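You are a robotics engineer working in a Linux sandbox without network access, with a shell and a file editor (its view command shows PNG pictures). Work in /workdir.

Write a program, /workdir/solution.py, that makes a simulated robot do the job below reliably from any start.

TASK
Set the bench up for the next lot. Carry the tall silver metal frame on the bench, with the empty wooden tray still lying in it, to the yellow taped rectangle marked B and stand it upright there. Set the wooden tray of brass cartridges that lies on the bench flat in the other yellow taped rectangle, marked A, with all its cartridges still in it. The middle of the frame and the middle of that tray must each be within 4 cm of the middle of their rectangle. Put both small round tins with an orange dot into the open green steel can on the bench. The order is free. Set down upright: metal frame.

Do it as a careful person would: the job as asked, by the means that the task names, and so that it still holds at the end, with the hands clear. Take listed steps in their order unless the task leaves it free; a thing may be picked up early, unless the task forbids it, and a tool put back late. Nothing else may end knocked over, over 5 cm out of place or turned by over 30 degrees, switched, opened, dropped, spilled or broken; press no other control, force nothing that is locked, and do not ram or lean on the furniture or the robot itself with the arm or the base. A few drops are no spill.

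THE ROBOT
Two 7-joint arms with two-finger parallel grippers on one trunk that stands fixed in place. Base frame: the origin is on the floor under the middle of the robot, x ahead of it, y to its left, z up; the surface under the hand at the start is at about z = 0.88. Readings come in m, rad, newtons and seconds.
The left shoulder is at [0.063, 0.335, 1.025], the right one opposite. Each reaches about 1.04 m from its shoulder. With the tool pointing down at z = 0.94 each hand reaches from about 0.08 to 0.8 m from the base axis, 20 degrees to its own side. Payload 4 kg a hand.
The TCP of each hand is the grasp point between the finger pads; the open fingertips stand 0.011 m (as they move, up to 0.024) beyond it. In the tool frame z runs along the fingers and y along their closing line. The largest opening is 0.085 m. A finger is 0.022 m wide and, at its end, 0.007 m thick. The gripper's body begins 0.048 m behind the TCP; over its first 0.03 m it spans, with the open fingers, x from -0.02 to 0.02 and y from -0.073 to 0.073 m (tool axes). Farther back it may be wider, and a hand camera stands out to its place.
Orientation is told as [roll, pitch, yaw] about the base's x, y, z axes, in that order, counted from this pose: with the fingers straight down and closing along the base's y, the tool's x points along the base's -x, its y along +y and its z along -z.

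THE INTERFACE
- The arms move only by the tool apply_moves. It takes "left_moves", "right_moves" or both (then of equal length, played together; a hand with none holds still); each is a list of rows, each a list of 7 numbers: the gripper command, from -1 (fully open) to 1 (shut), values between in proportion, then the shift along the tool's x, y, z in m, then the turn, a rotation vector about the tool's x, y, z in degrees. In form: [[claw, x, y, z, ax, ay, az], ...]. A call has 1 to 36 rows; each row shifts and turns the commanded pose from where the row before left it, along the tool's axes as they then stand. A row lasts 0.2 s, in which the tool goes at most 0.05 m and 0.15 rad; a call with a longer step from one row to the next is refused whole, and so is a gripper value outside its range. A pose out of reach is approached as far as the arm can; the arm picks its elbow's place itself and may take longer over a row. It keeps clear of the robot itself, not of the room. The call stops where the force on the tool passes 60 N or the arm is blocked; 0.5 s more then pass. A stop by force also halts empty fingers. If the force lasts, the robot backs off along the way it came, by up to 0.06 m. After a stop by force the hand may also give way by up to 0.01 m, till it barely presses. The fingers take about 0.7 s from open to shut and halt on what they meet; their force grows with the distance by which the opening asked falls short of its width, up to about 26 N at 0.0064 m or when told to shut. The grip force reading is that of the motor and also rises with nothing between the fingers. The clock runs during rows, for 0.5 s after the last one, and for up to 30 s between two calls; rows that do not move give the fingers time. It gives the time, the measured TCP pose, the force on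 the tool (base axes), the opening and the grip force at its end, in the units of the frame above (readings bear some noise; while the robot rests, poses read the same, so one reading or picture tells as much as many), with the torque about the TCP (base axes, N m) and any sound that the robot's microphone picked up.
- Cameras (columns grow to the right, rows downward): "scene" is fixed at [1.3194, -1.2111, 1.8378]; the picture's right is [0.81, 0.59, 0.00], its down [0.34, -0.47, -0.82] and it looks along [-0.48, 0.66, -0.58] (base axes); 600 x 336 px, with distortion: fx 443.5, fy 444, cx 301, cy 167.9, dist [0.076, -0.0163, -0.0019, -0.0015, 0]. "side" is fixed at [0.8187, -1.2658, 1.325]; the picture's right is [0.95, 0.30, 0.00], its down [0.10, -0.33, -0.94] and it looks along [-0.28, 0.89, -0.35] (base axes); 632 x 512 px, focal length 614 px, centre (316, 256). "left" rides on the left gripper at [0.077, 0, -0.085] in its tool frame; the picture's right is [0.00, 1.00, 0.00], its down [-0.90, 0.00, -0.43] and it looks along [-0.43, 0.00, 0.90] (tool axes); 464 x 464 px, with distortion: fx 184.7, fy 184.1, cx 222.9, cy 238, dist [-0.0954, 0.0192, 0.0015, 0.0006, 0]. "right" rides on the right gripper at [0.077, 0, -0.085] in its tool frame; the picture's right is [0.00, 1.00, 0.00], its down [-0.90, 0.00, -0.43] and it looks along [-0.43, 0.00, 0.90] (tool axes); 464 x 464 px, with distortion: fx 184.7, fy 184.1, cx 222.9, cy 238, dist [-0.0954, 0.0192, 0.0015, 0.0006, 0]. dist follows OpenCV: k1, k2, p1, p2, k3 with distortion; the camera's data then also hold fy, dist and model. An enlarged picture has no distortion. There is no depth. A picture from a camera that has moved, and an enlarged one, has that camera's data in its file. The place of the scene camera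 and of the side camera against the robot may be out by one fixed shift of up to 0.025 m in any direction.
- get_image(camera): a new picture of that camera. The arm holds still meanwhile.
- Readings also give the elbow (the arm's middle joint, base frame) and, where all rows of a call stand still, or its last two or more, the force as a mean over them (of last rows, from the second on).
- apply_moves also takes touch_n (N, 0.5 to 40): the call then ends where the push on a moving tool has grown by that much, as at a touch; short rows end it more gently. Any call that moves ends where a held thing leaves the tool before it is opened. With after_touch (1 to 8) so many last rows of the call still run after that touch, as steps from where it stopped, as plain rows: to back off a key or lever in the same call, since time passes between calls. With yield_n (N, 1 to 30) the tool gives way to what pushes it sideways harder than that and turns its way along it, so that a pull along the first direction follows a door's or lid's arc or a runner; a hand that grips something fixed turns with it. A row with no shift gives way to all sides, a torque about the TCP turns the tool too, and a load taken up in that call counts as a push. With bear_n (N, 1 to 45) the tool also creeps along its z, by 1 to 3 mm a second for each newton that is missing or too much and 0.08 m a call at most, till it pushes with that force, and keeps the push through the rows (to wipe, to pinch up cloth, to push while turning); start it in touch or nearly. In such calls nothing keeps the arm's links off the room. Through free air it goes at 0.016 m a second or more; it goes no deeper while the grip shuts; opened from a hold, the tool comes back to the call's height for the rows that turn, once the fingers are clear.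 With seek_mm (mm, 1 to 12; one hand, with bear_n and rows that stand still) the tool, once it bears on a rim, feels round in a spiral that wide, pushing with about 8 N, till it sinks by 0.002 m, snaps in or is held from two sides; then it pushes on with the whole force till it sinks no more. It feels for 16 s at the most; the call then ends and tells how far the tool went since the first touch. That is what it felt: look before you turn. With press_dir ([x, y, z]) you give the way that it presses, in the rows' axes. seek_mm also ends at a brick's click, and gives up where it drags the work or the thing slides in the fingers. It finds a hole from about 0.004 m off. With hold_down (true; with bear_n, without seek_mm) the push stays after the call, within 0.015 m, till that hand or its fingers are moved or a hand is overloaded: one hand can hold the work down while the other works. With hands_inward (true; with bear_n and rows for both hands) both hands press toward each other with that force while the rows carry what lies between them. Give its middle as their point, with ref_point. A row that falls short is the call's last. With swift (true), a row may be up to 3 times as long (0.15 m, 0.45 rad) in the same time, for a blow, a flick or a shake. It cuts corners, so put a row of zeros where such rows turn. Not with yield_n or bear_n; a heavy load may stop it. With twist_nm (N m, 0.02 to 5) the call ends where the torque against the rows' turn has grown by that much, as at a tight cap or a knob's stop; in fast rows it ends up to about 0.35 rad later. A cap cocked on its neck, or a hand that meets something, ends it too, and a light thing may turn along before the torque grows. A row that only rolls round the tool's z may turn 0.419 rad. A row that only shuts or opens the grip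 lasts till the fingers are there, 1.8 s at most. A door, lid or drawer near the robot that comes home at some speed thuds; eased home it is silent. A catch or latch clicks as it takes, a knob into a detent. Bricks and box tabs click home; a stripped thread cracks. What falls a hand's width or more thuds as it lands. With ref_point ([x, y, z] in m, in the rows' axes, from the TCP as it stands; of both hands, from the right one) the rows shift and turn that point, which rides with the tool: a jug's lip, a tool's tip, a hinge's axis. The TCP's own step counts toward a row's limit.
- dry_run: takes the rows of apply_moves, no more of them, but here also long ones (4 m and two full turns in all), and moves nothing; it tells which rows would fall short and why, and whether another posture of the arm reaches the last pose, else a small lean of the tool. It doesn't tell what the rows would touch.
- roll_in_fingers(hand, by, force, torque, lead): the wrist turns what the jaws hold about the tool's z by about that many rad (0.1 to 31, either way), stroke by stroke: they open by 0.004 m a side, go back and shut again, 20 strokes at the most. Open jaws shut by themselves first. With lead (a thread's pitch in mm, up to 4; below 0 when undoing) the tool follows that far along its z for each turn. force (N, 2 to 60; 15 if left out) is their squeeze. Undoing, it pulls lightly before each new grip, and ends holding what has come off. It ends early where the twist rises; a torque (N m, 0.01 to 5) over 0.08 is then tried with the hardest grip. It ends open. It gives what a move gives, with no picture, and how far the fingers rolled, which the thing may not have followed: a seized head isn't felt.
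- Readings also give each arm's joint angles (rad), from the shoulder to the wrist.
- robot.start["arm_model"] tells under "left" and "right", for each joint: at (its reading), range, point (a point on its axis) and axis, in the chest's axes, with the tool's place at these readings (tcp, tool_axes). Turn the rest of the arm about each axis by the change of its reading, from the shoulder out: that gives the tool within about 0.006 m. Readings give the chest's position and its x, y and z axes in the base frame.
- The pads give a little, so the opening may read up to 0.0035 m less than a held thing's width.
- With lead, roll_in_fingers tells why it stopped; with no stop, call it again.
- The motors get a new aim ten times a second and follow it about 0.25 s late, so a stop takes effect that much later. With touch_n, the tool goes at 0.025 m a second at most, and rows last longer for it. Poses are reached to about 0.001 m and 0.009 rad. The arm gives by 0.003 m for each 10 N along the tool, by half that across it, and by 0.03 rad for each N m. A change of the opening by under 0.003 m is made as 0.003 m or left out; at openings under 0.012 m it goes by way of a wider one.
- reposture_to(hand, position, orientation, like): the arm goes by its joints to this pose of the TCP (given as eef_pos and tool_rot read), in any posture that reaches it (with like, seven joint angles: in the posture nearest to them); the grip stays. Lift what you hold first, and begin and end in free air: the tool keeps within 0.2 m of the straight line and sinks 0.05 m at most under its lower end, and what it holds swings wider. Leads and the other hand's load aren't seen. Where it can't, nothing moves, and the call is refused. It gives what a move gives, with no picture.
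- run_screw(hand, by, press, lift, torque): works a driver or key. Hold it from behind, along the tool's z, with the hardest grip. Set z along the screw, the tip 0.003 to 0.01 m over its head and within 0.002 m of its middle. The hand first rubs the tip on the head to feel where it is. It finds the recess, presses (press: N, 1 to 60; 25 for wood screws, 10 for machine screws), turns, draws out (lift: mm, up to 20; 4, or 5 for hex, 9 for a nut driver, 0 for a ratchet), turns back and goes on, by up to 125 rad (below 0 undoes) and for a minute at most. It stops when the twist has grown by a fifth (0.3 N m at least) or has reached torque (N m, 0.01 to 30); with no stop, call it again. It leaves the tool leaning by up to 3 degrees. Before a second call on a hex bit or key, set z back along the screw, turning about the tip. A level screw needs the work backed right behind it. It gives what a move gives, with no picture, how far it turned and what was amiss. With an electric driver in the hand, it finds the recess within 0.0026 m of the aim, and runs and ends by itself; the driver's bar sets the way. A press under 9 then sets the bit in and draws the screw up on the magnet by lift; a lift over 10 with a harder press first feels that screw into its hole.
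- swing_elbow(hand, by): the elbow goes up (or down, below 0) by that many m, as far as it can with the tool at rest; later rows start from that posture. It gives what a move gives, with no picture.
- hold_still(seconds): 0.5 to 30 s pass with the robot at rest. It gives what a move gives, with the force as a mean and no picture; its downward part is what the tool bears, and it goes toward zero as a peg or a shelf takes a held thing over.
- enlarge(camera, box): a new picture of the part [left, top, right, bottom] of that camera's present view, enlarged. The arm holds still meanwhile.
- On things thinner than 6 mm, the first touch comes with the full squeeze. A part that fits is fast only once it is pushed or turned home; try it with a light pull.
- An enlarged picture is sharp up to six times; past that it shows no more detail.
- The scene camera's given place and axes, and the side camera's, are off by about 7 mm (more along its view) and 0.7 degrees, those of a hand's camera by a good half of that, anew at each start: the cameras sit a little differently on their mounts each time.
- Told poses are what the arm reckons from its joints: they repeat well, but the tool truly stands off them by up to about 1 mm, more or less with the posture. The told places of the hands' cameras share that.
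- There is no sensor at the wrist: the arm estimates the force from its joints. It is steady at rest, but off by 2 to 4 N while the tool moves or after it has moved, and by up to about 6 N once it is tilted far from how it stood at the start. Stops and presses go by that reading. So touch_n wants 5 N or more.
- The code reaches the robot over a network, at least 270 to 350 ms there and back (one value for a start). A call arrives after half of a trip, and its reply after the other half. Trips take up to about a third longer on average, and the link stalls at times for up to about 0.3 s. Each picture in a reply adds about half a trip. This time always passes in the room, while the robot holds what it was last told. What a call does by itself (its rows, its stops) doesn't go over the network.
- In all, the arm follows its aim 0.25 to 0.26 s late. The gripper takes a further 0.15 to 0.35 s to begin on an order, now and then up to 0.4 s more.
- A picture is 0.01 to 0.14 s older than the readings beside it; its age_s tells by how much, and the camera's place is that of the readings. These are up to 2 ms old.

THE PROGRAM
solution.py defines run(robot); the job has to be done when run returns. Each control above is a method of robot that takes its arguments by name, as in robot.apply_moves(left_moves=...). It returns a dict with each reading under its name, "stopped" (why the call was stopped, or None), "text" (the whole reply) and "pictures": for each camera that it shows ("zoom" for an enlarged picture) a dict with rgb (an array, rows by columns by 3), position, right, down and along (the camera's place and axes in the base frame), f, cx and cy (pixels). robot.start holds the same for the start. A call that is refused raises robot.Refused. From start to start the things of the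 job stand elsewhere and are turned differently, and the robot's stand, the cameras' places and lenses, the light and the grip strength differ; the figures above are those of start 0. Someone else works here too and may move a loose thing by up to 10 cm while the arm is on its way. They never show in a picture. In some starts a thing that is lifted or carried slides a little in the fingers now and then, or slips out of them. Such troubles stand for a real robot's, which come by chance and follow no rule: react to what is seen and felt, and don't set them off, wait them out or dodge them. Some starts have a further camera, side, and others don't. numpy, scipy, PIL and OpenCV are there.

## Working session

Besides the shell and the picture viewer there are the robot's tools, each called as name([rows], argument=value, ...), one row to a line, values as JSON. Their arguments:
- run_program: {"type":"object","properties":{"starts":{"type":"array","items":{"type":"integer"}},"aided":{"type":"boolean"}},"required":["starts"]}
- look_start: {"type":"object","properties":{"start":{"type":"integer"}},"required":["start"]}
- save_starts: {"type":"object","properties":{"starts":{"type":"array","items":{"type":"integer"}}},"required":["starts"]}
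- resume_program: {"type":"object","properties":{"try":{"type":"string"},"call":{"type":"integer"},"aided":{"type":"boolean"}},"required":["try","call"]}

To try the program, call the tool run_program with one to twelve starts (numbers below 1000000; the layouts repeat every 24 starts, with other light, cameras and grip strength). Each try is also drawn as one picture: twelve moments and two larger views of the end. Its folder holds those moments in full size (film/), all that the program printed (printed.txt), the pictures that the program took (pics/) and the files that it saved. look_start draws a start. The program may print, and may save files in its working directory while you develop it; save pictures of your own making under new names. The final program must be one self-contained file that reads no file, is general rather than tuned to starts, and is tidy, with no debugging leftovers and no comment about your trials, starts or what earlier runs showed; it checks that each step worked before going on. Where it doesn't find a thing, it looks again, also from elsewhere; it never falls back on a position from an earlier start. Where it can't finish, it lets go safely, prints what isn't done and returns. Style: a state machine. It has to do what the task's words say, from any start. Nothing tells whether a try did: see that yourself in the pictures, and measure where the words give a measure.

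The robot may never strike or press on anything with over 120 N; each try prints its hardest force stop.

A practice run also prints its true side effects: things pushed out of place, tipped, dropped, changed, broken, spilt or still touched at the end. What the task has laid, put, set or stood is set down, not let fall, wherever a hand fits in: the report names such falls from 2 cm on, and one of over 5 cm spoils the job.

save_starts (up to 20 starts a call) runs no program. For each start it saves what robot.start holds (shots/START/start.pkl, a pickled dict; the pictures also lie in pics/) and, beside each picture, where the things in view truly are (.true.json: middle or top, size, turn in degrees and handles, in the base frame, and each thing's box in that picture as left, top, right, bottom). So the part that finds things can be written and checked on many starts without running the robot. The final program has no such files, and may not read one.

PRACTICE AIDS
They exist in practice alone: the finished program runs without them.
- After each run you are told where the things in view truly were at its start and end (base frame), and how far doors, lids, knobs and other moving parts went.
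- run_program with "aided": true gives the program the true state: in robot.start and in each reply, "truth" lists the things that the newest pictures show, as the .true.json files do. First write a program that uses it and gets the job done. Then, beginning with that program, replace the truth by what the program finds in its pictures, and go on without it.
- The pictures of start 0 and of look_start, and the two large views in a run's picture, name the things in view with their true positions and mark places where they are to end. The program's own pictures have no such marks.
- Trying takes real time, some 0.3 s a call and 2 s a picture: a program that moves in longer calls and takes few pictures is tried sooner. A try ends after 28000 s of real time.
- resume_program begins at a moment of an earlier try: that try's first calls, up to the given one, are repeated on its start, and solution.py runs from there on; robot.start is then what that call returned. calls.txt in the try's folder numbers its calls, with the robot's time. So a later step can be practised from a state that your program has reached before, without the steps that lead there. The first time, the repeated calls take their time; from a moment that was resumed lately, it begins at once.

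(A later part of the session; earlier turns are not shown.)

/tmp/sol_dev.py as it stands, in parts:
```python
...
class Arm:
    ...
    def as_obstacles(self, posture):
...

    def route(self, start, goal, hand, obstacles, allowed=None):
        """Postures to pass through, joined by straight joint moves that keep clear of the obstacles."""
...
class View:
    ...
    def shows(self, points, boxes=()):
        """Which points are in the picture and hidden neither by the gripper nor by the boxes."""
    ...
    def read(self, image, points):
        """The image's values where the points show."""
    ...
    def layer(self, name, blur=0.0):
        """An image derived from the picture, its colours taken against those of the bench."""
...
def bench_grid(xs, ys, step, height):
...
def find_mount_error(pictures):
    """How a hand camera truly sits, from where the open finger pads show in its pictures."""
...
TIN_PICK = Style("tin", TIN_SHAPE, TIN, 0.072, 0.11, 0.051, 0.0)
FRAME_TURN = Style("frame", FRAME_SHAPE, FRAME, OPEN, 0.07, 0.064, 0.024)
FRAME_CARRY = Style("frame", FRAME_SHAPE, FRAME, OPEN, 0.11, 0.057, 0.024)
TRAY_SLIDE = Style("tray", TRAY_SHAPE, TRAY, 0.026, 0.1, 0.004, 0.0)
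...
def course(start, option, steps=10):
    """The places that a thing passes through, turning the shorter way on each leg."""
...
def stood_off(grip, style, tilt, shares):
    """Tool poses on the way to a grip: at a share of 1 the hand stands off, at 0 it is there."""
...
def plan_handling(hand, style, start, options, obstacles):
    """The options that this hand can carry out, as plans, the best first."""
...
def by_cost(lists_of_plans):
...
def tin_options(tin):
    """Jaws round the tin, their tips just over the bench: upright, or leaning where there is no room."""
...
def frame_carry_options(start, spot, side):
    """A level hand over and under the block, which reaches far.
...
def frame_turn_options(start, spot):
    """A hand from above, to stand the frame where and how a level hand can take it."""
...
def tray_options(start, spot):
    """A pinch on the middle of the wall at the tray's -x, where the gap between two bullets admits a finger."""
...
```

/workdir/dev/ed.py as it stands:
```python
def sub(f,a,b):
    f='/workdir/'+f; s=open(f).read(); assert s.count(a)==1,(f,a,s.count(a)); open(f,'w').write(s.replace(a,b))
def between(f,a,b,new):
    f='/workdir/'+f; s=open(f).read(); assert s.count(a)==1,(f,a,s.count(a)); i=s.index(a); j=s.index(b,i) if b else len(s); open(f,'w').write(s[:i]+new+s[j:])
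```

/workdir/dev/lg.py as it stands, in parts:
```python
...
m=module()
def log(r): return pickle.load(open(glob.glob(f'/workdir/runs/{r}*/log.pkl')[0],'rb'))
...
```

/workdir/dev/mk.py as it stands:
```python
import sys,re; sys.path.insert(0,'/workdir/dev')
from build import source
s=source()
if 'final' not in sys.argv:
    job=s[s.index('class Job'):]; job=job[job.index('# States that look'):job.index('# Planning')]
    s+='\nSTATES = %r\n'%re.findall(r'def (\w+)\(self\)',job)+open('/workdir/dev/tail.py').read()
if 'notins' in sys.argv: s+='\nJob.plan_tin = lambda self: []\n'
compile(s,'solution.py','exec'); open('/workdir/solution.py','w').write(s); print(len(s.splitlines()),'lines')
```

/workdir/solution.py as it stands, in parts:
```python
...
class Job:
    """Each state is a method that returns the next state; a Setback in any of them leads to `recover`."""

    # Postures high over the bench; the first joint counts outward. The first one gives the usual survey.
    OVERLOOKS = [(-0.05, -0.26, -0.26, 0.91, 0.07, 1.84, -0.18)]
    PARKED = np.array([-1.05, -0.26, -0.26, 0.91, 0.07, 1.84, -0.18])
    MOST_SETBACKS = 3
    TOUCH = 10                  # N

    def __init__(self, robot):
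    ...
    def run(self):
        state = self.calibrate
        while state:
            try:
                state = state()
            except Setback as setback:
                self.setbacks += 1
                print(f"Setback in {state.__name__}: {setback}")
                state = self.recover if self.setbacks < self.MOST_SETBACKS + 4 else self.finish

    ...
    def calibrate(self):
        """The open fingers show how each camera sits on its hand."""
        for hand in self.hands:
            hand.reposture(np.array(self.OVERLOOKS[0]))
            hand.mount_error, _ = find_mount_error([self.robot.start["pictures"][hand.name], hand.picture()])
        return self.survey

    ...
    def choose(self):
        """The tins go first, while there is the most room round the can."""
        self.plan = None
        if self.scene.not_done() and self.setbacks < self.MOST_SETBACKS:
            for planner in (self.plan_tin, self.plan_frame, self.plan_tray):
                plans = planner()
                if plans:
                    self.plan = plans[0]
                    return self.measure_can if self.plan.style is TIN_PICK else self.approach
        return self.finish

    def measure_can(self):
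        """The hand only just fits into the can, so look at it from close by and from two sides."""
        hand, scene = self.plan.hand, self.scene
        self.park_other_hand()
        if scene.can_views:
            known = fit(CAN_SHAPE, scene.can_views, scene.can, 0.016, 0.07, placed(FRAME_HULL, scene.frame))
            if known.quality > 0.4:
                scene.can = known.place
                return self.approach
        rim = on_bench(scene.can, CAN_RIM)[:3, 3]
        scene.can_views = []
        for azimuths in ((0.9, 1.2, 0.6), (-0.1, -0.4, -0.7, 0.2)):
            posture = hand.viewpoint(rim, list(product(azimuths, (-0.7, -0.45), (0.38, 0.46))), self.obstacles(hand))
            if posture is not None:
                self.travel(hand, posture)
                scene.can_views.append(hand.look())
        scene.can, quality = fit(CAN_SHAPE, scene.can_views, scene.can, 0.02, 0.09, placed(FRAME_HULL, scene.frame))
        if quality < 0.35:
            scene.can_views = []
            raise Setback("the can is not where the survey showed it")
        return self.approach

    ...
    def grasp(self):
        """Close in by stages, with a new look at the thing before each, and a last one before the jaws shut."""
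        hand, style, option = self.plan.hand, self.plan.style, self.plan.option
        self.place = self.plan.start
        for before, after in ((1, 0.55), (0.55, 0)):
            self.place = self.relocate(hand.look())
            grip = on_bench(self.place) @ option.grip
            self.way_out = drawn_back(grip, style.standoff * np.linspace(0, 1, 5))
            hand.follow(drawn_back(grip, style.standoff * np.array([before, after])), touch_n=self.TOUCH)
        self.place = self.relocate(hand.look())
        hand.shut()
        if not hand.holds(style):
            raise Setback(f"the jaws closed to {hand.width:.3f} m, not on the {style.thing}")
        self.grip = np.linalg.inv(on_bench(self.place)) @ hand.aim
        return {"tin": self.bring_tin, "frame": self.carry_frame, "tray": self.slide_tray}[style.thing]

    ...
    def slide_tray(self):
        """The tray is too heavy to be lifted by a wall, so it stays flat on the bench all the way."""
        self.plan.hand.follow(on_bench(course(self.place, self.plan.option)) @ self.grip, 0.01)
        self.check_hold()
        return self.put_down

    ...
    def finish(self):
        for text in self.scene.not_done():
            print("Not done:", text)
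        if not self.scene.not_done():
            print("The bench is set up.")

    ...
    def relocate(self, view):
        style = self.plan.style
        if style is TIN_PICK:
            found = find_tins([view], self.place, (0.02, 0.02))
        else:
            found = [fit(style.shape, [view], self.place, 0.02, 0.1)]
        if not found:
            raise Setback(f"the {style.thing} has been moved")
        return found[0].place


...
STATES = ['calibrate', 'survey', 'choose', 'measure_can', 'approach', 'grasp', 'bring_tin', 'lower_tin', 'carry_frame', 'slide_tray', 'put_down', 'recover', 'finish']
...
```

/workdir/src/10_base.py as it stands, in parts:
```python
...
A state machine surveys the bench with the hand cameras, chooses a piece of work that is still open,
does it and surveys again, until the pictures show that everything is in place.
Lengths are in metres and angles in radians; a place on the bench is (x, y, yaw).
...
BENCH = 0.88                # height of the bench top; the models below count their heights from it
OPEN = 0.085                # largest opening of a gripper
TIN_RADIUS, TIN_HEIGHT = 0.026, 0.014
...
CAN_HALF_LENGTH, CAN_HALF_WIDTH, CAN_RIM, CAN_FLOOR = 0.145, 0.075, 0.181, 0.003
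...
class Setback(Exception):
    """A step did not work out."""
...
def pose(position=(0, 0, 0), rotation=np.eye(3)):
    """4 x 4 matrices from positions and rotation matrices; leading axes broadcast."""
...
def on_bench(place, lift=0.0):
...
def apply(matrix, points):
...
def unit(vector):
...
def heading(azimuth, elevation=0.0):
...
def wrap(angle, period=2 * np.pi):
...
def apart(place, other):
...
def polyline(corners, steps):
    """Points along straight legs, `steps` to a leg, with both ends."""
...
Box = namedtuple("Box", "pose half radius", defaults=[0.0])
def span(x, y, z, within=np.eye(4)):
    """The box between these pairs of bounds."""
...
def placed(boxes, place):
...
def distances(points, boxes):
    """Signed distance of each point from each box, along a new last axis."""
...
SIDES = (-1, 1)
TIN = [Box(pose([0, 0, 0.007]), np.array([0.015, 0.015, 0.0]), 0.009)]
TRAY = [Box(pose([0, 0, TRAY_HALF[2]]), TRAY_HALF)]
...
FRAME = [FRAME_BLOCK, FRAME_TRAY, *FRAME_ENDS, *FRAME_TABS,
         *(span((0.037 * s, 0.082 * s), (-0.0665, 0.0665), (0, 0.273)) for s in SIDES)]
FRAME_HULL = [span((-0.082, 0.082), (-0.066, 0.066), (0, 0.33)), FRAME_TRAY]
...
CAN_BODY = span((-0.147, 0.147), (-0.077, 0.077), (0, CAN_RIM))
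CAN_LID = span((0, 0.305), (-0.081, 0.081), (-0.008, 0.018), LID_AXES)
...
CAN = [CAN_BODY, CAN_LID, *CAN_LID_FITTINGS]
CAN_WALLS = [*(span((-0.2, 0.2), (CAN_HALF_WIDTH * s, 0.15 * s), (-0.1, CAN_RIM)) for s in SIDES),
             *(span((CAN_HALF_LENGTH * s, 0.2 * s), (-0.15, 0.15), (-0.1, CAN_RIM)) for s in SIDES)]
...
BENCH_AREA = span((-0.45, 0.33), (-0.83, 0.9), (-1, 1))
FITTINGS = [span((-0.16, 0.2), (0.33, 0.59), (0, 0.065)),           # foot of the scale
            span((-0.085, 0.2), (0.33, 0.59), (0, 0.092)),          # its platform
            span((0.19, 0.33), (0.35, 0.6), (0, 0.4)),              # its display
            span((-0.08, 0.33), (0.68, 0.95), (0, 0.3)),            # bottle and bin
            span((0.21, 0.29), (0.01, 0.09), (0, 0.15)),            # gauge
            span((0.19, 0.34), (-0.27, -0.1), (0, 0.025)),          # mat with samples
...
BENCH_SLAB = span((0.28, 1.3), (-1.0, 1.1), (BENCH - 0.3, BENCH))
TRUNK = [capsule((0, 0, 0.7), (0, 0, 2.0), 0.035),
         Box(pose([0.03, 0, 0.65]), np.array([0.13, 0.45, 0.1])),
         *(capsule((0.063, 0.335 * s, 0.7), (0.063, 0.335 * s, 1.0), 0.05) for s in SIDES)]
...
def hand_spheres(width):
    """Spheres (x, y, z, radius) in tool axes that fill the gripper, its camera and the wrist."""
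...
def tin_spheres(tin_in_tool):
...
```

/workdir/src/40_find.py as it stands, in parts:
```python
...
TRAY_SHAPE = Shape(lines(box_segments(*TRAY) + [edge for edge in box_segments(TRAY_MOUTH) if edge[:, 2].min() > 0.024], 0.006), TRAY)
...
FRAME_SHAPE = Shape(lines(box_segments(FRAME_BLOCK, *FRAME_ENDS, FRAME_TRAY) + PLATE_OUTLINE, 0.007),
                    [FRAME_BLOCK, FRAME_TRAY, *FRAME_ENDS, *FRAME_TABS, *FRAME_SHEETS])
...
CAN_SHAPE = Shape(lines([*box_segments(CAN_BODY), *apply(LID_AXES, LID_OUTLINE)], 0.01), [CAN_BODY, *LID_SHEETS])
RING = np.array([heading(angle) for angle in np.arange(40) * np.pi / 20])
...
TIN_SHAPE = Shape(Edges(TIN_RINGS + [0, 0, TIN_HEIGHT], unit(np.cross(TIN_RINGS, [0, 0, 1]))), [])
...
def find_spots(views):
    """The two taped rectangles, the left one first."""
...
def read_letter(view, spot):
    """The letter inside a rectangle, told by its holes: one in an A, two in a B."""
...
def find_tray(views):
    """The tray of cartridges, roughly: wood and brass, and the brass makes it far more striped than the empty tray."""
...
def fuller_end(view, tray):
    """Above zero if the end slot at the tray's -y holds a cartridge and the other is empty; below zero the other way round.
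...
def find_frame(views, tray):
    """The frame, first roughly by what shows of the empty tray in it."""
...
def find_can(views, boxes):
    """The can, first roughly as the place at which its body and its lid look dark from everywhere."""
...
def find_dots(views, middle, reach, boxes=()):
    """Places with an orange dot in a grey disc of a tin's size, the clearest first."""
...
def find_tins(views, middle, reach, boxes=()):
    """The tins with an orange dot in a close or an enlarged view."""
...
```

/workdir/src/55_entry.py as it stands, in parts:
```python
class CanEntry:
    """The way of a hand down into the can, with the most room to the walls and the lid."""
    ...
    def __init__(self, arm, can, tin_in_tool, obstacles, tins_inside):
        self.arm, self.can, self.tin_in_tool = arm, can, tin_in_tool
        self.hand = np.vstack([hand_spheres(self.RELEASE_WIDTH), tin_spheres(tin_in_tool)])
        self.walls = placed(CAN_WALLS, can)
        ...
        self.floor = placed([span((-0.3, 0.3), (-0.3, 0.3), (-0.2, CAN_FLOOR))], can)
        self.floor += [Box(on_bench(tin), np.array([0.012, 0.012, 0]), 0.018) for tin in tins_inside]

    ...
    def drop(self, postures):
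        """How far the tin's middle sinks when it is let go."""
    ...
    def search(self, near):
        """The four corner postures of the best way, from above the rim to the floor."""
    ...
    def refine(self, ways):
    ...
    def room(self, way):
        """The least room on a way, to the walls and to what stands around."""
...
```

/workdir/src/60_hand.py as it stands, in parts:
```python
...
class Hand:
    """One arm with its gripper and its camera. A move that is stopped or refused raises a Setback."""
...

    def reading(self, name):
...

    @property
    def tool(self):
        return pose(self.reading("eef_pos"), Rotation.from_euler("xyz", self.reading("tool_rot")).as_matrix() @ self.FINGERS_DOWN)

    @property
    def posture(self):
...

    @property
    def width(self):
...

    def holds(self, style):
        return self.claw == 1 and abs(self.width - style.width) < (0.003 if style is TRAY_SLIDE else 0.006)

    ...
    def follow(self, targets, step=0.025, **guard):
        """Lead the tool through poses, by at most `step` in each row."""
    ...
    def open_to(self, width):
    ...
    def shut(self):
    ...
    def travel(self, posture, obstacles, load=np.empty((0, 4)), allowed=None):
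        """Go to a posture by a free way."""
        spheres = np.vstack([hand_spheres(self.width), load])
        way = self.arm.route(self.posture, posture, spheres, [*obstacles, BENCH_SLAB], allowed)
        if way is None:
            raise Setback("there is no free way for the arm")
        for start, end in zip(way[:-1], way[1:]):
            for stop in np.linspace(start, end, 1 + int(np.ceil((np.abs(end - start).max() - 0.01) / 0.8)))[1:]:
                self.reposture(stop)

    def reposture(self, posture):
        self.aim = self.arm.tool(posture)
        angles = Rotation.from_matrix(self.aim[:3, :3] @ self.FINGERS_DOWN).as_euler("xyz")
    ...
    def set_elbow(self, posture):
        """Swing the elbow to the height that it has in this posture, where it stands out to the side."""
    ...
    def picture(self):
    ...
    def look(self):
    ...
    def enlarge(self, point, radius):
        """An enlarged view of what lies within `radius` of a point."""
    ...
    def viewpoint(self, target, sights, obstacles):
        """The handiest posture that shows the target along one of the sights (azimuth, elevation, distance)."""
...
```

```bash
cd /workdir; cat > src/70_scene.py <<'E'


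# ----------------------------------------------------------------------------------------- the bench

class Scene:
    """What the pictures have shown of the bench. What has not been found is None."""

    TINS = 2
    TOLERANCE = 0.022           # of a thing's middle from that of its rectangle

    def __init__(self, hands):
        self.hands, self.views = hands, []
        self.rectangles, self.spots = None, None            # as found, the left one first; by their letters
        self.tray = self.frame = self.can = None
        self.tins = []                                      # on the bench
        self.tins_in_can = []                               # points in the can's axes
        self.can_views = []                                 # close views of the can where it stands now

    def obstacles(self, without=None):
        """Boxes round everything that is known to stand on the bench, but for the thing at the place `without`."""
        things = [(FITTINGS, self.rectangles and self.rectangles[0] * [1, 1, 0]), (TRAY, self.tray), (FRAME, self.frame),
                  (CAN, self.can), *((TIN, tin) for tin in self.tins)]
        return TRUNK + [box for model, place in things if place is not None and place is not without for box in placed(model, place)]

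    def screens(self, without=None):
        """Boxes round what hides other things from a camera."""
        things = [(FRAME_HULL, self.frame), ([CAN_BODY, CAN_LID], self.can), (TRAY, self.tray)]
        return [box for model, place in things if place is not None and place is not without for box in placed(model, place)]

    def missing(self):
        found = {"rectangles": self.spots, "tray": self.tray, "frame": self.frame, "can": self.can}
        names = [name for name, place in found.items() if place is None]
        return names + ["tins"] * (len(self.tins) + len(self.tins_in_can) < self.TINS)

    def in_place(self, thing, letter):
        return thing is not None and bool(self.spots) and apart(thing, self.spots[letter]) < self.TOLERANCE

    def not_done(self):
        checks = {"the frame is not seen standing in B": self.in_place(self.frame, "B"),
                  "the tray of cartridges is not seen lying in A": self.in_place(self.tray, "A"),
                  "not both tins are seen in the can": len(self.tins_in_can) >= self.TINS and not self.tins}
        return [text for text, holds in checks.items() if not holds]

    def begin_survey(self):
        self.tray = self.frame = self.can = None
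        self.tins, self.views = [], []

    def update(self):
        """Add what the hands' cameras show now, and search all views for what is still missing."""
        self.views += [hand.look() for hand in self.hands]
        if self.frame is None or self.tray is None:
            self.locate_frame_and_tray()
        if self.can is None:
            self.locate_can()
        if self.spots is None:
            self.locate_spots()
        self.locate_tins()

    def close_ups(self, place, radius, height=0.03):
        """Enlarged views of a place, from those cameras that show most of it, the nearer one first."""
        middle = on_bench(place, height)[:3, 3]
        hiding = [box for box in self.screens() if distances(middle - [0, 0, 0.015], [box]) > 0]
        for hand in sorted(self.hands, key=lambda hand: apart(hand.tool[:, 3], place)):
            if hand.look().shows(middle + 0.5 * radius * RING, hiding).mean() > 0.4:
                yield hand.enlarge(middle, radius)

    def locate_frame_and_tray(self):
        self.tray = None
        tray = find_tray(self.views)
        frame = find_frame(self.views, tray.place)
        self.frame = frame.place if frame.quality > 0.26 else None
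        hiding = self.screens()
        for view in self.close_ups(tray.place, 0.16):
            place, quality = fit(TRAY_SHAPE, [view], tray.place, 0.024, 0.14, hiding)
            end = fuller_end(view, place)
            if quality > 0.35 and abs(end) > 0.15:
                self.tray = place + [0, 0, np.pi * (end < 0)]
                return

    def locate_can(self):
        can = find_can(self.views, self.screens())
        self.can = can.place if can.quality > 0.35 else None

    def locate_spots(self):
        self.rectangles = find_spots(self.views)
        for spot, other in permutations(self.rectangles or [], 2):
            for view in self.close_ups(spot, 0.19, 0):
                letter = read_letter(view, spot)
                if letter:
                    self.spots = {letter: spot, "A" if letter == "B" else "B": other}
                    return

    def locate_tins(self):
        hiding, views = self.screens(), self.views[-len(self.hands):]
        dots = find_dots(views, (0.68, 0.05), (0.4, 0.8), hiding)
        if self.rectangles:
            area = placed([BENCH_AREA], self.rectangles[0] * [1, 1, 0])
            dots = [dot for dot in dots if distances(on_bench(dot.place)[:3, 3], area) < 0]
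        dots.sort(key=lambda dot: -fit(TIN_SHAPE, views, dot.place, 0.008, 0, hiding).quality - dot.quality)
        for rank, dot in enumerate(dots[:5]):
            if (rank == 0 or "tins" in self.missing()) and all(apart(dot.place, tin) > 0.04 for tin in self.tins):
                for view in self.close_ups(dot.place, 0.07, TIN_HEIGHT):
                    found = find_tins([view], dot.place, (0.02, 0.02), hiding)
                    if found:
                        self.tins.append(found[0].place)
                        break

    def note_tins_in_can(self, view):
        for point in find_tins_in_can(view, self.can):
            if all(apart(point, known) > 0.04 for known in self.tins_in_can):
                self.tins_in_can.append(point)
E
cat >> src/40_find.py <<'E'


def find_tins_in_can(view, can):
    """The middles, in the can's axes, of bright discs of a tin's size on its dark floor."""
    step = 0.003
    floor = bench_grid((0.004 - CAN_HALF_LENGTH, CAN_HALF_LENGTH - 0.004), (0.004 - CAN_HALF_WIDTH, CAN_HALF_WIDTH - 0.004),
                       step, CAN_FLOOR + TIN_HEIGHT - BENCH)
    points = apply(on_bench(can), floor)
    shown = view.shows(points, placed([*CAN_SHEETS, CAN_LID], can)).astype(np.float32)
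    light = view.read(view.layer("light"), points)
    radius = np.hypot(*np.meshgrid(*[np.arange(-14, 15) * step] * 2))

    def share_and_mean(mask):
        share, total = (cv2.filter2D(image, -1, mask / mask.sum(), borderType=cv2.BORDER_CONSTANT) for image in (shown, shown * light))
        return share, total / np.maximum(share, 1e-3)

    (disc_share, disc), (ring_share, ring) = share_and_mean(radius < 0.023), share_and_mean((radius > 0.032) & (radius < 0.042))
    response = np.log((disc + 0.05) / (ring + 0.05)) * (disc_share > 0.6) * (ring_share > 0.3) * (disc > 0.35)
    peaks = (response == cv2.dilate(response, np.ones((23, 23)))) & (response > 0.5)
    return list(floor[peaks])
E
cat > /tmp/e.py <<'E'
import sys; sys.path.insert(0,'/workdir/dev')
from ed import *
sub('src/10_base.py','CAN_WALLS = [','''CAN_SHEETS = [*(span((-0.147, 0.147), (0.072 * s, 0.08 * s), (0, CAN_RIM + 0.004)) for s in SIDES),
              *(span((0.142 * s, 0.15 * s), (-0.077, 0.077), (0, CAN_RIM + 0.004)) for s in SIDES)]
CAN_WALLS = [''')
sub('src/55_entry.py',"[Box(on_bench(tin), np.array([0.012, 0.012, 0]), 0.018) for tin in tins_inside]","placed([Box(pose([*tin[:2], 0]), np.array([0.012, 0.012, 0]), 0.018) for tin in tins_inside], can)")
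sub('src/60_hand.py','''        spheres = np.vstack([hand_spheres(self.width), load])
        way = self.arm.route(self.posture, posture, spheres, [*obstacles, BENCH_SLAB], allowed)
        if way is None:
            raise Setback("there is no free way for the arm")
        for start, end in zip(way[:-1], way[1:]):
            for stop in np.linspace(start, end, 1 + int(np.ceil((np.abs(end - start).max() - 0.01) / 0.8)))[1:]:
                self.reposture(stop)
''','''        spheres = np.vstack([hand_spheres(self.width), load])
        way = self.arm.route(self.posture, posture, spheres, [*obstacles, BENCH_SLAB], allowed)
        if way is None:
            raise Setback("there is no free way for the arm")
        for start, end in zip(way[:-1], way[1:]):
            for stop in np.linspace(start, end, 1 + int(np.ceil((np.abs(end - start).max() - 0.01) / 0.8)))[1:]:
                self.reposture(stop)
                if np.abs(self.posture - stop).max() > 0.5:
                    raise Setback("the arm has taken another posture than the one planned")
''')
sub('src/60_hand.py','''    def holds(self, style):''','''    @property
    def upward_force(self):
        return float(self.reading("contact_force")[2])

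    def holds(self, style):''')
E
python3 /tmp/e.py; cat > src/80_job.py <<'E'


# --------------------------------------------------------------------------------- the state machine

class Job:
    """Each state is a method that returns the next state; a Setback in any of them leads to `recover`."""

    # Postures high over the bench, alike for both arms. The first one shows nearly all of it.
    OVERLOOKS = np.array([(-0.05, -0.26, -0.26, 0.91, 0.07, 1.84, -0.18), (-0.7, -0.3, -0.1, 1.0, -0.1, 1.9, 0.8),
                          (0.3, -0.1, 0.0, 0.8, 0.2, 1.9, -0.9), (-0.5, 0.0, -0.1, 0.8, 0.3, 1.8, 0.9)])
    PARKED = np.array([-1.05, -0.26, -0.26, 0.91, 0.07, 1.84, -0.18])
    MOST_PLANS, MOST_SETBACKS = 24, 30
    TOUCH = 10                  # N, at which a guarded move ends
    BORNE = 12                  # N, the least that a hand feels of the frame's weight

    def __init__(self, robot):
        readings = dict(robot.start)
        self.robot, self.hands = robot, [Hand(robot, readings, name) for name in ("left", "right")]
        self.scene = Scene(self.hands)
        self.plan = None            # the piece of work under way
        self.place = None           # where its thing was last seen
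        self.grip = None            # the tool's pose in the axes of the thing, while it holds it
        self.way_out = []           # tool poses that lead the working hand back into free air
        self.entry_way = None       # postures that lead it into the can
        self.begun, self.failed = [], []        # plans
        self.can_searched = False

    def run(self):
        state, setbacks = self.calibrate, 0
        while state:
            try:
                state = state()
            except Setback as setback:
                print(f"Setback in {state.__name__}: {setback}")
                setbacks += 1
                state = self.recover if setbacks < self.MOST_SETBACKS else self.finish

    # States that look and decide

    def calibrate(self):
        """The open fingers show how each camera sits on its hand."""
        for hand in self.hands:
            self.travel(hand, self.OVERLOOKS[0])
            hand.mount_error, _ = find_mount_error([self.robot.start["pictures"][hand.name], hand.picture()])
        return self.survey

    def survey(self):
        """Look the bench over, from further places as long as something is missing."""
        self.plan, scene = None, self.scene
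        for count, overlook in enumerate(self.OVERLOOKS):
            for hand in self.hands:
                self.travel(hand, overlook)
                hand.open_to(OPEN)
            if count == 0:
                scene.begin_survey()
            scene.update()
            if not scene.missing():
                return self.choose
        return self.search_can if "tins" in scene.missing() and scene.can is not None and not self.can_searched else self.choose

    def search_can(self):
        """A tin that is nowhere on the bench may be in the can."""
        hand, scene = self.hand_for_can(), self.scene
        self.can_searched = True
        self.travel(self.other(hand), self.PARKED)
        for azimuth, along in product((0, 0.9, -0.9), (0, -0.1, 0.1)):
            target = apply(on_bench(scene.can), [[along, 0, 0]])[0] - 0.08 * heading(azimuth)
            posture = hand.viewpoint(target, list(product([azimuth], (-1.4, -1.2), (0.5, 0.42))), self.obstacles(hand))
            if posture is not None and "tins" in scene.missing():
                self.travel(hand, posture)
                scene.note_tins_in_can(hand.look())
        return self.survey

    def choose(self):
        """The tins go first, while there is the most room round the can."""
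        if len(self.begun) < self.MOST_PLANS:
            for planner in (self.plan_tin, self.plan_frame, self.plan_tray):
                plans = planner()
                if plans:
                    self.plan = plans[0]
                    self.begun.append(self.plan)
                    self.travel(self.other(self.plan.hand), self.PARKED)
                    return self.measure_can if self.plan.style is TIN_PICK else self.approach
        return self.finish

    def measure_can(self):
        """The hand only just fits into the can, so look at it from close by and from two sides."""
        hand, scene = self.plan.hand, self.scene
        if scene.can_views and self.refit_can(scene.can_views):
            return self.approach
        rim = on_bench(scene.can, CAN_RIM)[:3, 3]
        scene.can_views = []
        for azimuths in ((0.9, 1.2, 0.6), (-0.1, -0.4, -0.7, 0.2)):
            posture = hand.viewpoint(rim, list(product(azimuths, (-0.7, -0.45), (0.38, 0.46))), self.obstacles(hand))
            if posture is not None:
                self.travel(hand, posture)
                scene.can_views.append(hand.look())
        if scene.can_views and not self.refit_can(scene.can_views):
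            raise Setback("the can is not where the survey showed it")
        return self.approach

    # States that move things

    def approach(self):
        hand = self.plan.hand
        hand.open_to(self.plan.style.opening)
        self.travel(hand, self.plan.posture)
        if self.plan.style is FRAME_CARRY:
            hand.set_elbow(self.plan.posture)
        return self.grasp

    def grasp(self):
        """Close in by stages, with a new look at the thing before each, and a last one before the jaws shut."""
        hand, style, option = self.plan.hand, self.plan.style, self.plan.option
        self.place = self.plan.start
        for shares in ((1, 0.55), (0.55, 0)):
            self.place = self.relocate(0.02)
            grip = on_bench(self.place) @ option.grip
            self.way_out = stood_off(grip, style, option.tilt, np.linspace(0, 1, 5))
            hand.follow(stood_off(grip, style, option.tilt, shares), touch_n=self.TOUCH)
        if apart(self.relocate(0.008), self.place) > 0.009:
            raise Setback(f"the {style.thing} is no longer between the jaws")
        hand.shut()
        self.check_hold()
        self.grip = option.grip
        return {"tin": self.bring_tin, "frame": self.carry_frame, "tray": self.slide_tray}[style.thing]

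    def bring_tin(self):
        hand, scene = self.plan.hand, self.scene
        scene.tins = [tin for tin in scene.tins if tin is not self.plan.start]
        self.can_searched = False
        self.leave()
        self.check_hold()
        self.entry_way = self.can_entry().search(hand.posture)
        self.travel_with_tin(self.entry_way[0])
        return self.lower_tin

    def lower_tin(self):
        """Down into the can, let go just over its floor, and look on the way out that the tin lies there."""
        hand, scene = self.plan.hand, self.scene
        if not self.refit_can([hand.look()]):
            raise Setback("the can has been moved")
        entry = self.can_entry()
        self.entry_way = entry.refine(self.entry_way)
        path = hand.arm.tool(polyline(self.entry_way, 4))
        self.way_out = path[::-1]
        try:
            hand.follow(path, touch_n=self.TOUCH)
        except Touch:
            if entry.drop(hand.posture) > max(0.018, entry.drop(self.entry_way[-1]) + 0.005):
                raise
        self.check_hold()
        hand.open_to(entry.RELEASE_WIDTH)
        self.grip = None
        for share in (0.5, 1):
            self.leave(share)
            scene.note_tins_in_can(hand.look())
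        return self.survey

    def return_tin(self):
        """Take a tin that cannot go into the can now back to where it lay."""
        hand = self.plan.hand
        self.leave()
        self.travel_with_tin(self.plan.posture)
        self.way_out = stood_off(on_bench(self.place) @ self.grip, TIN_PICK, 0, np.linspace(0, 1, 5))
        with suppress(Touch):
            hand.follow(self.way_out[::-1], touch_n=self.TOUCH)
        return self.let_go

    def carry_frame(self):
        """Lift the frame just clear of the bench, and feel after every short leg that the hand still bears it."""
        hand = self.plan.hand
        path = on_bench(course(self.place, self.plan.option), self.plan.style.lift) @ self.grip
        unloaded = hand.upward_force
        for count, leg in enumerate(np.split(path, range(1, len(path), 4))):
            if count:
                hand.follow(leg, 0.012, touch_n=1.5 * self.TOUCH)
            else:
                hand.follow(leg, 0.005)
            self.check_hold()
            if unloaded - hand.upward_force < self.BORNE:
                raise Setback("the hand does not bear the frame's weight")
        return self.put_down

    def slide_tray(self):
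        """The tray is too heavy to be lifted by a wall, so it stays flat on the bench all the way."""
        self.plan.hand.follow(on_bench(course(self.place, self.plan.option)) @ self.grip, 0.01, touch_n=2 * self.TOUCH)
        self.check_hold()
        return self.put_down

    def put_down(self):
        """Lower the frame or the tray where it is, till the bench bears it."""
        hand, style = self.plan.hand, self.plan.style
        thing = hand.aim @ np.linalg.inv(self.grip)
        place = np.array([*thing[:2, 3], np.arctan2(thing[1, 0], thing[0, 0])])
        standing, self.grip = on_bench(place) @ self.grip, None
        self.way_out = stood_off(standing, style, self.plan.option.tilt, np.linspace(0, 1, 5))
        setattr(self.scene, style.thing, place)
        if style.lift and hand.holds(style):
            with suppress(Touch):
                hand.follow(pose([0, 0, -0.002]) @ standing, 0.004, touch_n=35)
        return self.let_go

    def let_go(self):
        hand, style = self.plan.hand, self.plan.style
        self.grip = None
        if hand.claw == 1:
            hand.open_to(CanEntry.RELEASE_WIDTH if style is TIN_PICK else style.opening)
        self.leave()
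        return self.survey

    # States that end things

    def recover(self):
        """Set down what is held and get clear; the survey then shows how things stand."""
        if self.plan is None:
            return self.survey
        self.failed.append(self.plan)
        if self.grip is None:
            return self.let_go
        if self.plan.style is not TIN_PICK:
            return self.put_down
        return self.return_tin if self.plan.hand.holds(TIN_PICK) else self.let_go

    def finish(self):
        for hand in self.hands:
            with suppress(Setback):
                hand.open_to(OPEN)
        for text in self.scene.not_done():
            print("Not done:", text)
        if not self.scene.not_done():
            print("The bench is set up.")

    # Planning

    def plans(self, hand, style, start, options, thing):
        """Plans to move `thing` from `start`, where it stands or will stand. What has failed before counts against them."""
        obstacles = self.scene.obstacles(thing) + self.other(hand).arm.as_obstacles(self.PARKED)
        failed = [plan.posture for plan in self.failed if plan.hand is hand and plan.style is style and apart(plan.start, start) < 0.015]
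        return [plan._replace(cost=plan.cost + sum(np.abs(plan.posture - posture).max() < 0.35 for posture in failed))
                for plan in plan_handling(hand, style, start, options, obstacles)]

    def plan_tin(self):
        if self.scene.can is None:
            return []
        return by_cost(self.plans(self.hand_for_can(), TIN_PICK, tin, tin_options(tin), tin) for tin in self.scene.tins)

    def plan_frame(self):
        """Straight to B if a level hand can take the frame well as it stands; else first to where one can."""
        frame, spots = self.scene.frame, self.scene.spots
        if frame is None or not spots or self.scene.in_place(frame, "B"):
            return []

        def carries(start):
            return by_cost(self.plans(hand, FRAME_CARRY, start, frame_carry_options(start, spots["B"], hand.side), frame)
                           for hand in self.hands)

        best = carries(frame)[:1]
        if best and best[0].cost < 7 + 2 * sum(plan.style is FRAME_TURN for plan in self.begun):
            return best
        turns = by_cost(self.plans(hand, FRAME_TURN, frame, frame_turn_options(frame, spots["B"]), frame) for hand in self.hands)
        stands = {}
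        for plan in turns:
            stands.setdefault(tuple(plan.option.goal), plan)
        for plan in stands.values():
            onward = carries(plan.option.goal)
            if onward:
                best = by_cost([best, [plan._replace(cost=onward[0].cost + 1)]])
                if onward[0].cost < 6:
                    break
        return best

    def plan_tray(self):
        tray, spots = self.scene.tray, self.scene.spots
        if tray is None or not spots or self.scene.in_place(tray, "A"):
            return []
        return by_cost(self.plans(hand, TRAY_SLIDE, tray, tray_options(tray, spots["A"]), tray) for hand in self.hands)

    def can_entry(self):
        scene = self.scene
        around = [box for box in scene.obstacles(scene.can) if distances(on_bench(scene.can, 0.2)[:3, 3], [box]) < 0.5]
        return CanEntry(self.plan.hand.arm, scene.can, self.tin_in_tool(), around, scene.tins_in_can)

    # Steps that several states share

    def other(self, hand):
        return self.hands[hand is self.hands[0]]

    def hand_for_can(self):
        return self.hands[int(self.scene.can[1] < 0)]

    def tin_in_tool(self):
        return np.linalg.inv(self.grip) @ pose([0, 0, TIN_HEIGHT / 2])

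    def obstacles(self, hand):
        other = self.other(hand)
        return self.scene.obstacles() + other.arm.as_obstacles(other.posture)

    def travel(self, hand, posture):
        hand.travel(posture, self.obstacles(hand))

    def travel_with_tin(self, posture):
        """The tin stays over the bench all the way."""
        hand, nearest = self.plan.hand, min(0.4, self.place[0] - 0.02)
        hand.travel(posture, self.obstacles(hand), tin_spheres(self.tin_in_tool()), lambda points: points[:, 0] > nearest)
        self.check_hold()

    def leave(self, share=1.0):
        """Follow this share of what is left of the way out, from its point nearest to the tool."""
        if len(self.way_out):
            hand = self.plan.hand
            nearest = np.argmin(np.linalg.norm(self.way_out[:, :3, 3] - hand.tool[:3, 3], axis=1))
            last = nearest + int(share * (len(self.way_out) - 1 - nearest))
            hand.follow(self.way_out[nearest + 1:last + 1], 0.015)
            self.way_out = self.way_out[last:] if share < 1 else []

    def check_hold(self):
        hand, style = self.plan.hand, self.plan.style
        if not hand.holds(style):
            raise Setback(f"the jaws are {hand.width:.3f} m apart, so they do not hold the {style.thing}")

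    def relocate(self, reach):
        """Where the working hand's camera shows the thing, within `reach` of where it was."""
        style, view = self.plan.style, self.plan.hand.look()
        if style is TIN_PICK:
            found = find_tins([view], self.place, (reach, reach))
        else:
            found = [fit(style.shape, [view], self.place, reach, 5 * reach)]
        if not found or found[0].quality < 0.3:
            raise Setback(f"the {style.thing} has been moved")
        return found[0].place

    def refit_can(self, views):
        """Whether these views show the can about where it was; they then give its place."""
        scene = self.scene
        place, quality = fit(CAN_SHAPE, views, scene.can, 0.02, 0.09, scene.screens(scene.can))
        if quality < 0.35:
            scene.can_views = []
            return False
        scene.can = place
        return True


def run(robot):
    Job(robot).run()
E
cat > dev/tail.py <<'E'

# ---- development logging
import pickle, time, traceback
LOG = {"pics": [], "calls": [], "events": []}
NOW = {"state": "", "job": None, "truth": {}}
def _place(t): return np.array([*t.get("centre", t.get("top"))[:2], np.radians(t.get("yaw", 0))])
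def _truth(kind):
    T = NOW["truth"]
    if kind == "can":
        t = T.get("can lid")
        if not t: return [_place(t) - [-0.004 * ("centre" in t), 0, np.pi / 2] for n, t in T.items() if "steel can" in n]
        piv, c = np.array(t["pivot"][:2]), np.array(t["centre"][:2]); ax = np.array(t["axis"][:2]); d = unit([ax[1], -ax[0]])
        return [np.array([*(piv - 0.151 * d), np.arctan2(d[1], d[0])])]
    key = {"frame": "metal frame", "tray": "part-filled", "tin": "orange", "A": "taped spot A", "B": "taped spot B", "empty": "empty wooden"}[kind]
    return [_place(t) for n, t in T.items() if n.startswith(key)]
def _err(kind, p):
    ts = _truth(kind)
    if p is None: return kind + ":None"
    if not ts: return kind + ("" if not NOW["truth"] else ":?")
    t = min(ts, key=lambda t: apart(t, p))
    return "%s(%.0f %.0f" % (kind, *(1e3 * (p[:2] - t[:2]))) + (")" if kind in ("tin", "A", "B") else " %.1f)" % np.degrees(wrap(p[2] - t[2], np.pi if kind == "frame" else 2 * np.pi)))
def note(*a): LOG["events"].append("@%d " % len(LOG["calls"]) + " ".join(map(str, a)))
_print = print
def print(*a, **k): note(*a); _print("@%d" % len(LOG["calls"]), *[str(x)[:110] for x in a], **k)
class Proxy:
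    def __init__(s, robot): s.r, s.start, s.Refused = robot, robot.start, robot.Refused; s.note(robot.start)
    def note(s, o):
        for t in o.get("truth") or []: NOW["truth"][t["name"] + (str(np.round(t["centre"], 2)) if "tin" in t["name"] else "")] = t
    def __getattr__(s, name):
        def call(**kw):
            o = getattr(s.r, name)(**kw); s.note(o); job = NOW["job"]
            if o.get("pictures") and job:
                hand = job.hands[kw["camera"] == "right"]; sc = job.scene
                LOG["pics"].append(dict(state=NOW["state"], n=len(LOG["calls"]) + 1, hand=hand.name, zoom=name == "enlarge", pic=next(iter(o["pictures"].values())), width=hand.width, claw=hand.claw,
                    mount=hand.mount_error, white=hand.white, truth={k: _truth(k) for k in ("frame", "tray", "tin", "can", "A", "B", "empty")}, style=job.plan and (job.plan.style.thing, job.plan.style.width),
                    scene=dict(frame=sc.frame, tray=sc.tray, can=sc.can, tins=list(sc.tins), inside=list(sc.tins_in_can), place=job.place, rectangles=sc.rectangles, spots=sc.spots)))
            LOG["calls"].append((NOW["state"], name, kw, {k: v for k, v in o.items() if k not in ("pictures", "truth")}))
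            if o.get("stopped"): note("stop", NOW["state"], o["stopped"])
            if "heard" in o["text"]: print(NOW["state"], [l for l in o["text"].splitlines() if "heard" in l][0][-60:])
            return o
        return call
def _wrap(name):
    f = getattr(Job, name)
    def g(self):
        NOW["state"], NOW["job"] = name, self; note("->", name); r = f(self); sc = self.scene
        if name == "survey": note("survey x%d" % (len(sc.views) // 2), *[_err(k, p) for k, p in [("frame", sc.frame), ("tray", sc.tray), ("can", sc.can)] + [("tin", t) for t in sc.tins]], "in", len(sc.tins_in_can))
        if name == "choose" and self.plan: note("plan", self.plan.style.thing, self.plan.style.width, self.plan.hand.name, "%.1f" % self.plan.cost, np.round(self.plan.start, 3), np.round(self.plan.option.goal, 3))
        return r
    g.__name__ = name; setattr(Job, name, g)
for _n in STATES: _wrap(_n)
_fit = fit
def fit(shape, views, *a, **k):
    r = _fit(shape, views, *a, **k)
    if NOW["state"] in ("grasp", "measure_can", "lower_tin"):
        note("  fit", _err({id(CAN_SHAPE): "can", id(FRAME_SHAPE): "frame", id(TRAY_SHAPE): "tray"}.get(id(shape), "tin"), r.place), "q%.2f" % r.quality, "views", len(views))
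    return r
_refine = CanEntry.refine
def _ref(self, w):
    w = _refine(self, w); note("  entry room", np.round(np.multiply(self.room(w), 1e3)), "drop %.3f" % self.drop(w[-1])); return w
CanEntry.refine = _ref
def run(robot):
    t0 = time.time(); c0 = time.process_time()
    try: Job(Proxy(robot)).run()
    except Exception: _print(traceback.format_exc()[-900:])
    LOG["start"] = robot.start; pickle.dump(LOG, open("log.pkl", "wb")); open("events.txt", "w").write("\n".join(LOG["events"]) + "\n")
    _print("real %.0f cpu %.0f" % (time.time() - t0, time.process_time() - c0))
E
python3 dev/mk.py; cat > /tmp/t.py <<'E'
import sys; sys.path.insert(0,'/workdir/dev')
from lg import *
for r in ('012','015'):
  for p in log(r)['pics']:
    if p['state']=='lower_tin': print(p['n'],m.find_tins_in_can(view(p),p['scene']['can']),[m.apply(np.linalg.inv(m.on_bench(p['scene']['can'])),[t])[0,:2] for t in p['truth']['tin'] if t[0]>0.65])
E
python3 /tmp/t.py
```

```text
1614 lines
29 [] [array([-0.0162, -0.0146])]
33 [] [array([-0.0181, -0.0131]), array([-0.0621, -0.0199]), array([-0.0631, -0.0199])]
60 [] [array([-0.0162, -0.0146]), array([-0.0602, -0.0215]), array([-0.0612, -0.0215]), array([ 0.0278, -0.0126])]
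64 [] [array([-0.0187, -0.0131]), array([-0.0627, -0.0199]), array([-0.0637, -0.0199]), array([ 0.0254, -0.0113]), array([-0.0047, -0.0182]), array([-0.0057, -0.0182])]
29 [] [array([-0.0156, -0.014 ])]
33 [] [array([-0.0163, -0.0123]), array([-0.0603, -0.019 ]), array([-0.0613, -0.019 ])]
60 [] [array([-0.0156, -0.014 ]), array([-0.0596, -0.0209]), array([-0.0606, -0.0209]), array([ 0.0234, -0.015 ])]
64 [] [array([-0.0167, -0.0119]), array([-0.0607, -0.0187]), array([-0.0617, -0.0187]), array([ 0.0223, -0.0131]), array([-0.0037, -0.018 ]), array([-0.0037, -0.017 ])]
```

run_program(starts=[7,20,10], aided=true)

```text
start 7: the program ran to its end; ended at 543 s after 231 calls; force stops 0; side effects: none; picture: runs/017_start7/film.png
truly, at the start (base frame, m): metal frame middle [0.408, 0.055, 1.045], turned 10.0 degrees; taped spot B top [0.75, 0.07, 0.88], turned -90.0 degrees; part-filled wooden tray middle [0.398, -0.438, 0.893], turned -170.0 degrees; taped spot A top [0.75, -0.2, 0.88], turned -90.0 degrees; orange-dot desiccant tin middle [0.471, 0.345, 0.887], turned 64.0 degrees; orange-dot desiccant tin middle [0.446, 0.456, 0.887], turned 36.0 degrees; can lid middle [0.589, 0.308, 1.209], turned to 103.0 degrees (shut 0.0, open 103.0); can latch middle [0.597, 0.308, 1.372], turned to -0.0 degrees (shut 0.0, open 70.0); empty wooden tray middle [0.408, 0.055, 0.897], turned 10.0 degrees; brass cartridge middle [0.379, -0.332, 0.893], turned -77.0 degrees; brass cartridge middle [0.382, -0.353, 0.893], turned -77.0 degrees
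truly, at the end (base frame, m): metal frame middle [0.75, 0.074, 1.045], turned -58.0 degrees; taped spot B top [0.75, 0.07, 0.88], turned -90.0 degrees; part-filled wooden tray middle [0.761, -0.197, 0.893], turned 91.0 degrees; taped spot A top [0.75, -0.2, 0.88], turned -90.0 degrees; orange-dot desiccant tin middle [0.766, 0.271, 0.891], turned 81.0 degrees; orange-dot desiccant tin middle [0.713, 0.27, 0.891], turned -74.0 degrees; can latch middle [0.597, 0.308, 1.372], turned to -0.0 degrees (shut 0.0, open 70.0); can lid middle [0.589, 0.308, 1.209], turned to 103.0 degrees (shut 0.0, open 103.0)
truly, parts that move: can lid turns from 0 (shut) to 103 (open) degrees: 103 at the start, 103 to 103 on the way, 103 at the end; can latch turns from 0 (shut) to 70 (open) degrees: -0 at the start, -0 to -0 on the way, -0 at the end; bench scale tare button slides from 0 (shut) to 2 (open) mm: -0 at the start, -0 to -0 on the way, -0 at the end; left bench drawer slides from 0 (shut) to 360 (open) mm: 0 at the start, 0 to 0 on the way, 0 at the end; right bench drawer slides from 0 (shut) to 360 (open) mm: 0 at the start, 0 to 0 on the way, 0 at the end; grey belt start button slides from 0 (shut) to 4 (open) mm: -0 at the start, -0 to -0 on the way, -0 at the end; reset button slides from 0 (shut) to 4 (open) mm: -0 at the start, -0 to -0 on the way, -0 at the end
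@71 Setback in grasp: the tin has been moved
@194 Setback in grasp: stopped in row 4 (right hand): the force on the tool changed by as much as was asked; the co
@231 The bench is set up.
real 571 cpu 86

start 20: the program ran to its end; ended at 1333 s after 671 calls; force stops 0; side effects: none; picture: runs/017_start20/film.png
truly, at the start (base frame, m): metal frame middle [0.641, 0.088, 1.045], turned 9.0 degrees; taped spot B top [0.85, 0.07, 0.88], turned -90.0 degrees; part-filled wooden tray middle [0.706, -0.588, 0.893], turned -166.0 degrees; taped spot A top [0.85, -0.2, 0.88], turned -90.0 degrees; orange-dot desiccant tin middle [0.445, 0.003, 0.887], turned -118.0 degrees; orange-dot desiccant tin middle [0.512, 0.37, 0.887], turned -127.0 degrees
truly, at the end (base frame, m): metal frame middle [0.844, 0.056, 1.045], turned -70.0 degrees; taped spot B top [0.85, 0.07, 0.88], turned -90.0 degrees; part-filled wooden tray middle [0.85, -0.199, 0.893], turned -90.0 degrees; taped spot A top [0.85, -0.2, 0.88], turned -90.0 degrees; orange-dot desiccant tin middle [0.994, 0.274, 0.905], turned -108.0 degrees; orange-dot desiccant tin middle [1.003, 0.282, 0.891], turned -179.0 degrees
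truly, parts that move: bench scale tare button slides from 0 (shut) to 2 (open) mm: -0 at the start, -0 to -0 on the way, -0 at the end; left bench drawer slides from 0 (shut) to 360 (open) mm: 0 at the start, 0 to 0 on the way, 0 at the end; can latch turns from 0 (shut) to 70 (open) degrees: -0 at the start, -0 to -0 on the way, -0 at the end; can lid turns from 0 (shut) to 103 (open) degrees: 103 at the start, 103 to 103 on the way, 103 at the end; right bench drawer slides from 0 (shut) to 360 (open) mm: 0 at the start, 0 to 0 on the way, 0 at the end; reset button slides from 0 (shut) to 4 (open) mm: -0 at the start, -0 to -0 on the way, -0 at the end; tray belt start button slides from 0 (shut) to 4 (open) mm: -0 at the start, -0 to -0 on the way, -0 at the end; blue belt start button slides from 0 (shut) to 4 (open) mm: -0 at the start, -0 to -0 on the way, -0 at the end
@33 Setback in bring_tin: the robot refused a move (it found no way there; nothing moved)
@60 Setback in bring_tin: the robot refused a move (it found no way there; nothing moved)
@63 Setback in return_tin: stopped in row 6 (left hand): the held thing left the tool; the commanded pose is now t
@83 Setback in grasp: the tin has been moved
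@146 Setback in bring_tin: the robot refused a move (it found no way there; nothing moved)
@178 Setback in bring_tin: the robot refused a move (it found no way there; nothing moved)
@180 return_tin heard: thud
@180 Setback in return_tin: stopped (left hand): the held thing left the tool; the commanded pose is now the measur
@204 Setback in bring_tin: the robot refused a move (it found no way there; nothing moved)
@232 Setback in bring_tin: the robot refused a move (it found no way there; nothing moved)
@539 Setback in grasp: the tray is no longer between the jaws
@665 Not done: not both tins are seen in the can
real 1243 cpu 170

start 10: the program ran to its end; ended at 2939 s after 1704 calls; force stops 0; side effects: none; picture: runs/017_start10/film.png
truly, at the start (base frame, m): metal frame middle [0.494, -0.187, 1.045], turned -72.0 degrees; taped spot B top [0.8, 0.07, 0.88], turned -90.0 degrees; part-filled wooden tray middle [0.559, -0.465, 0.893], turned 74.0 degrees; taped spot A top [0.8, -0.2, 0.88], turned -90.0 degrees; orange-dot desiccant tin middle [0.494, 0.134, 0.887], turned 151.0 degrees; orange-dot desiccant tin middle [0.428, 0.491, 0.887], turned -164.0 degrees; can lid middle [0.632, 0.261, 1.209], turned to 103.0 degrees (shut 0.0, open 103.0); can latch middle [0.64, 0.261, 1.372], turned to -0.0 degrees (shut 0.0, open 70.0); empty wooden tray middle [0.494, -0.187, 0.897], turned -72.0 degrees
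truly, at the end (base frame, m): metal frame middle [0.799, 0.069, 1.045], turned -63.0 degrees; taped spot B top [0.8, 0.07, 0.88], turned -90.0 degrees; part-filled wooden tray middle [0.823, -0.192, 0.893], turned 90.0 degrees; taped spot A top [0.8, -0.2, 0.88], turned -90.0 degrees; orange-dot desiccant tin middle [0.761, 0.224, 0.891], turned 118.0 degrees; orange-dot desiccant tin middle [0.759, 0.231, 0.905], turned 115.0 degrees; can latch middle [0.64, 0.261, 1.372], turned to -0.0 degrees (shut 0.0, open 70.0); can lid middle [0.632, 0.261, 1.209], turned to 103.0 degrees (shut 0.0, open 103.0)
truly, parts that move: can lid turns from 0 (shut) to 103 (open) degrees: 103 at the start, 103 to 103 on the way, 103 at the end; can latch turns from 0 (shut) to 70 (open) degrees: -0 at the start, -0 to -0 on the way, -0 at the end; bench scale tare button slides from 0 (shut) to 2 (open) mm: -0 at the start, -0 to -0 on the way, -0 at the end; left bench drawer slides from 0 (shut) to 360 (open) mm: 0 at the start, 0 to 0 on the way, 0 at the end; right bench drawer slides from 0 (shut) to 360 (open) mm: 0 at the start, 0 to 0 on the way, 0 at the end; grey belt start button slides from 0 (shut) to 4 (open) mm: -0 at the start, -0 to -0 on the way, -0 at the end; reset button slides from 0 (shut) to 4 (open) mm: -0 at the start, -0 to -0 on the way, -0 at the end; counter zero button slides from 0 (shut) to 4 (open) mm: -0 at the start, -0 to -0 on the way, -0 at the end
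@39 Setback in bring_tin: stopped in row 7 (left hand): the held thing left the tool; the commanded pose is now th
@241 Setback in grasp: the frame has been moved
@1704 Not done: the tray of cartridges is not seen lying in A
@1704 Not done: not both tins are seen in the can
real 2769 cpu 360
```

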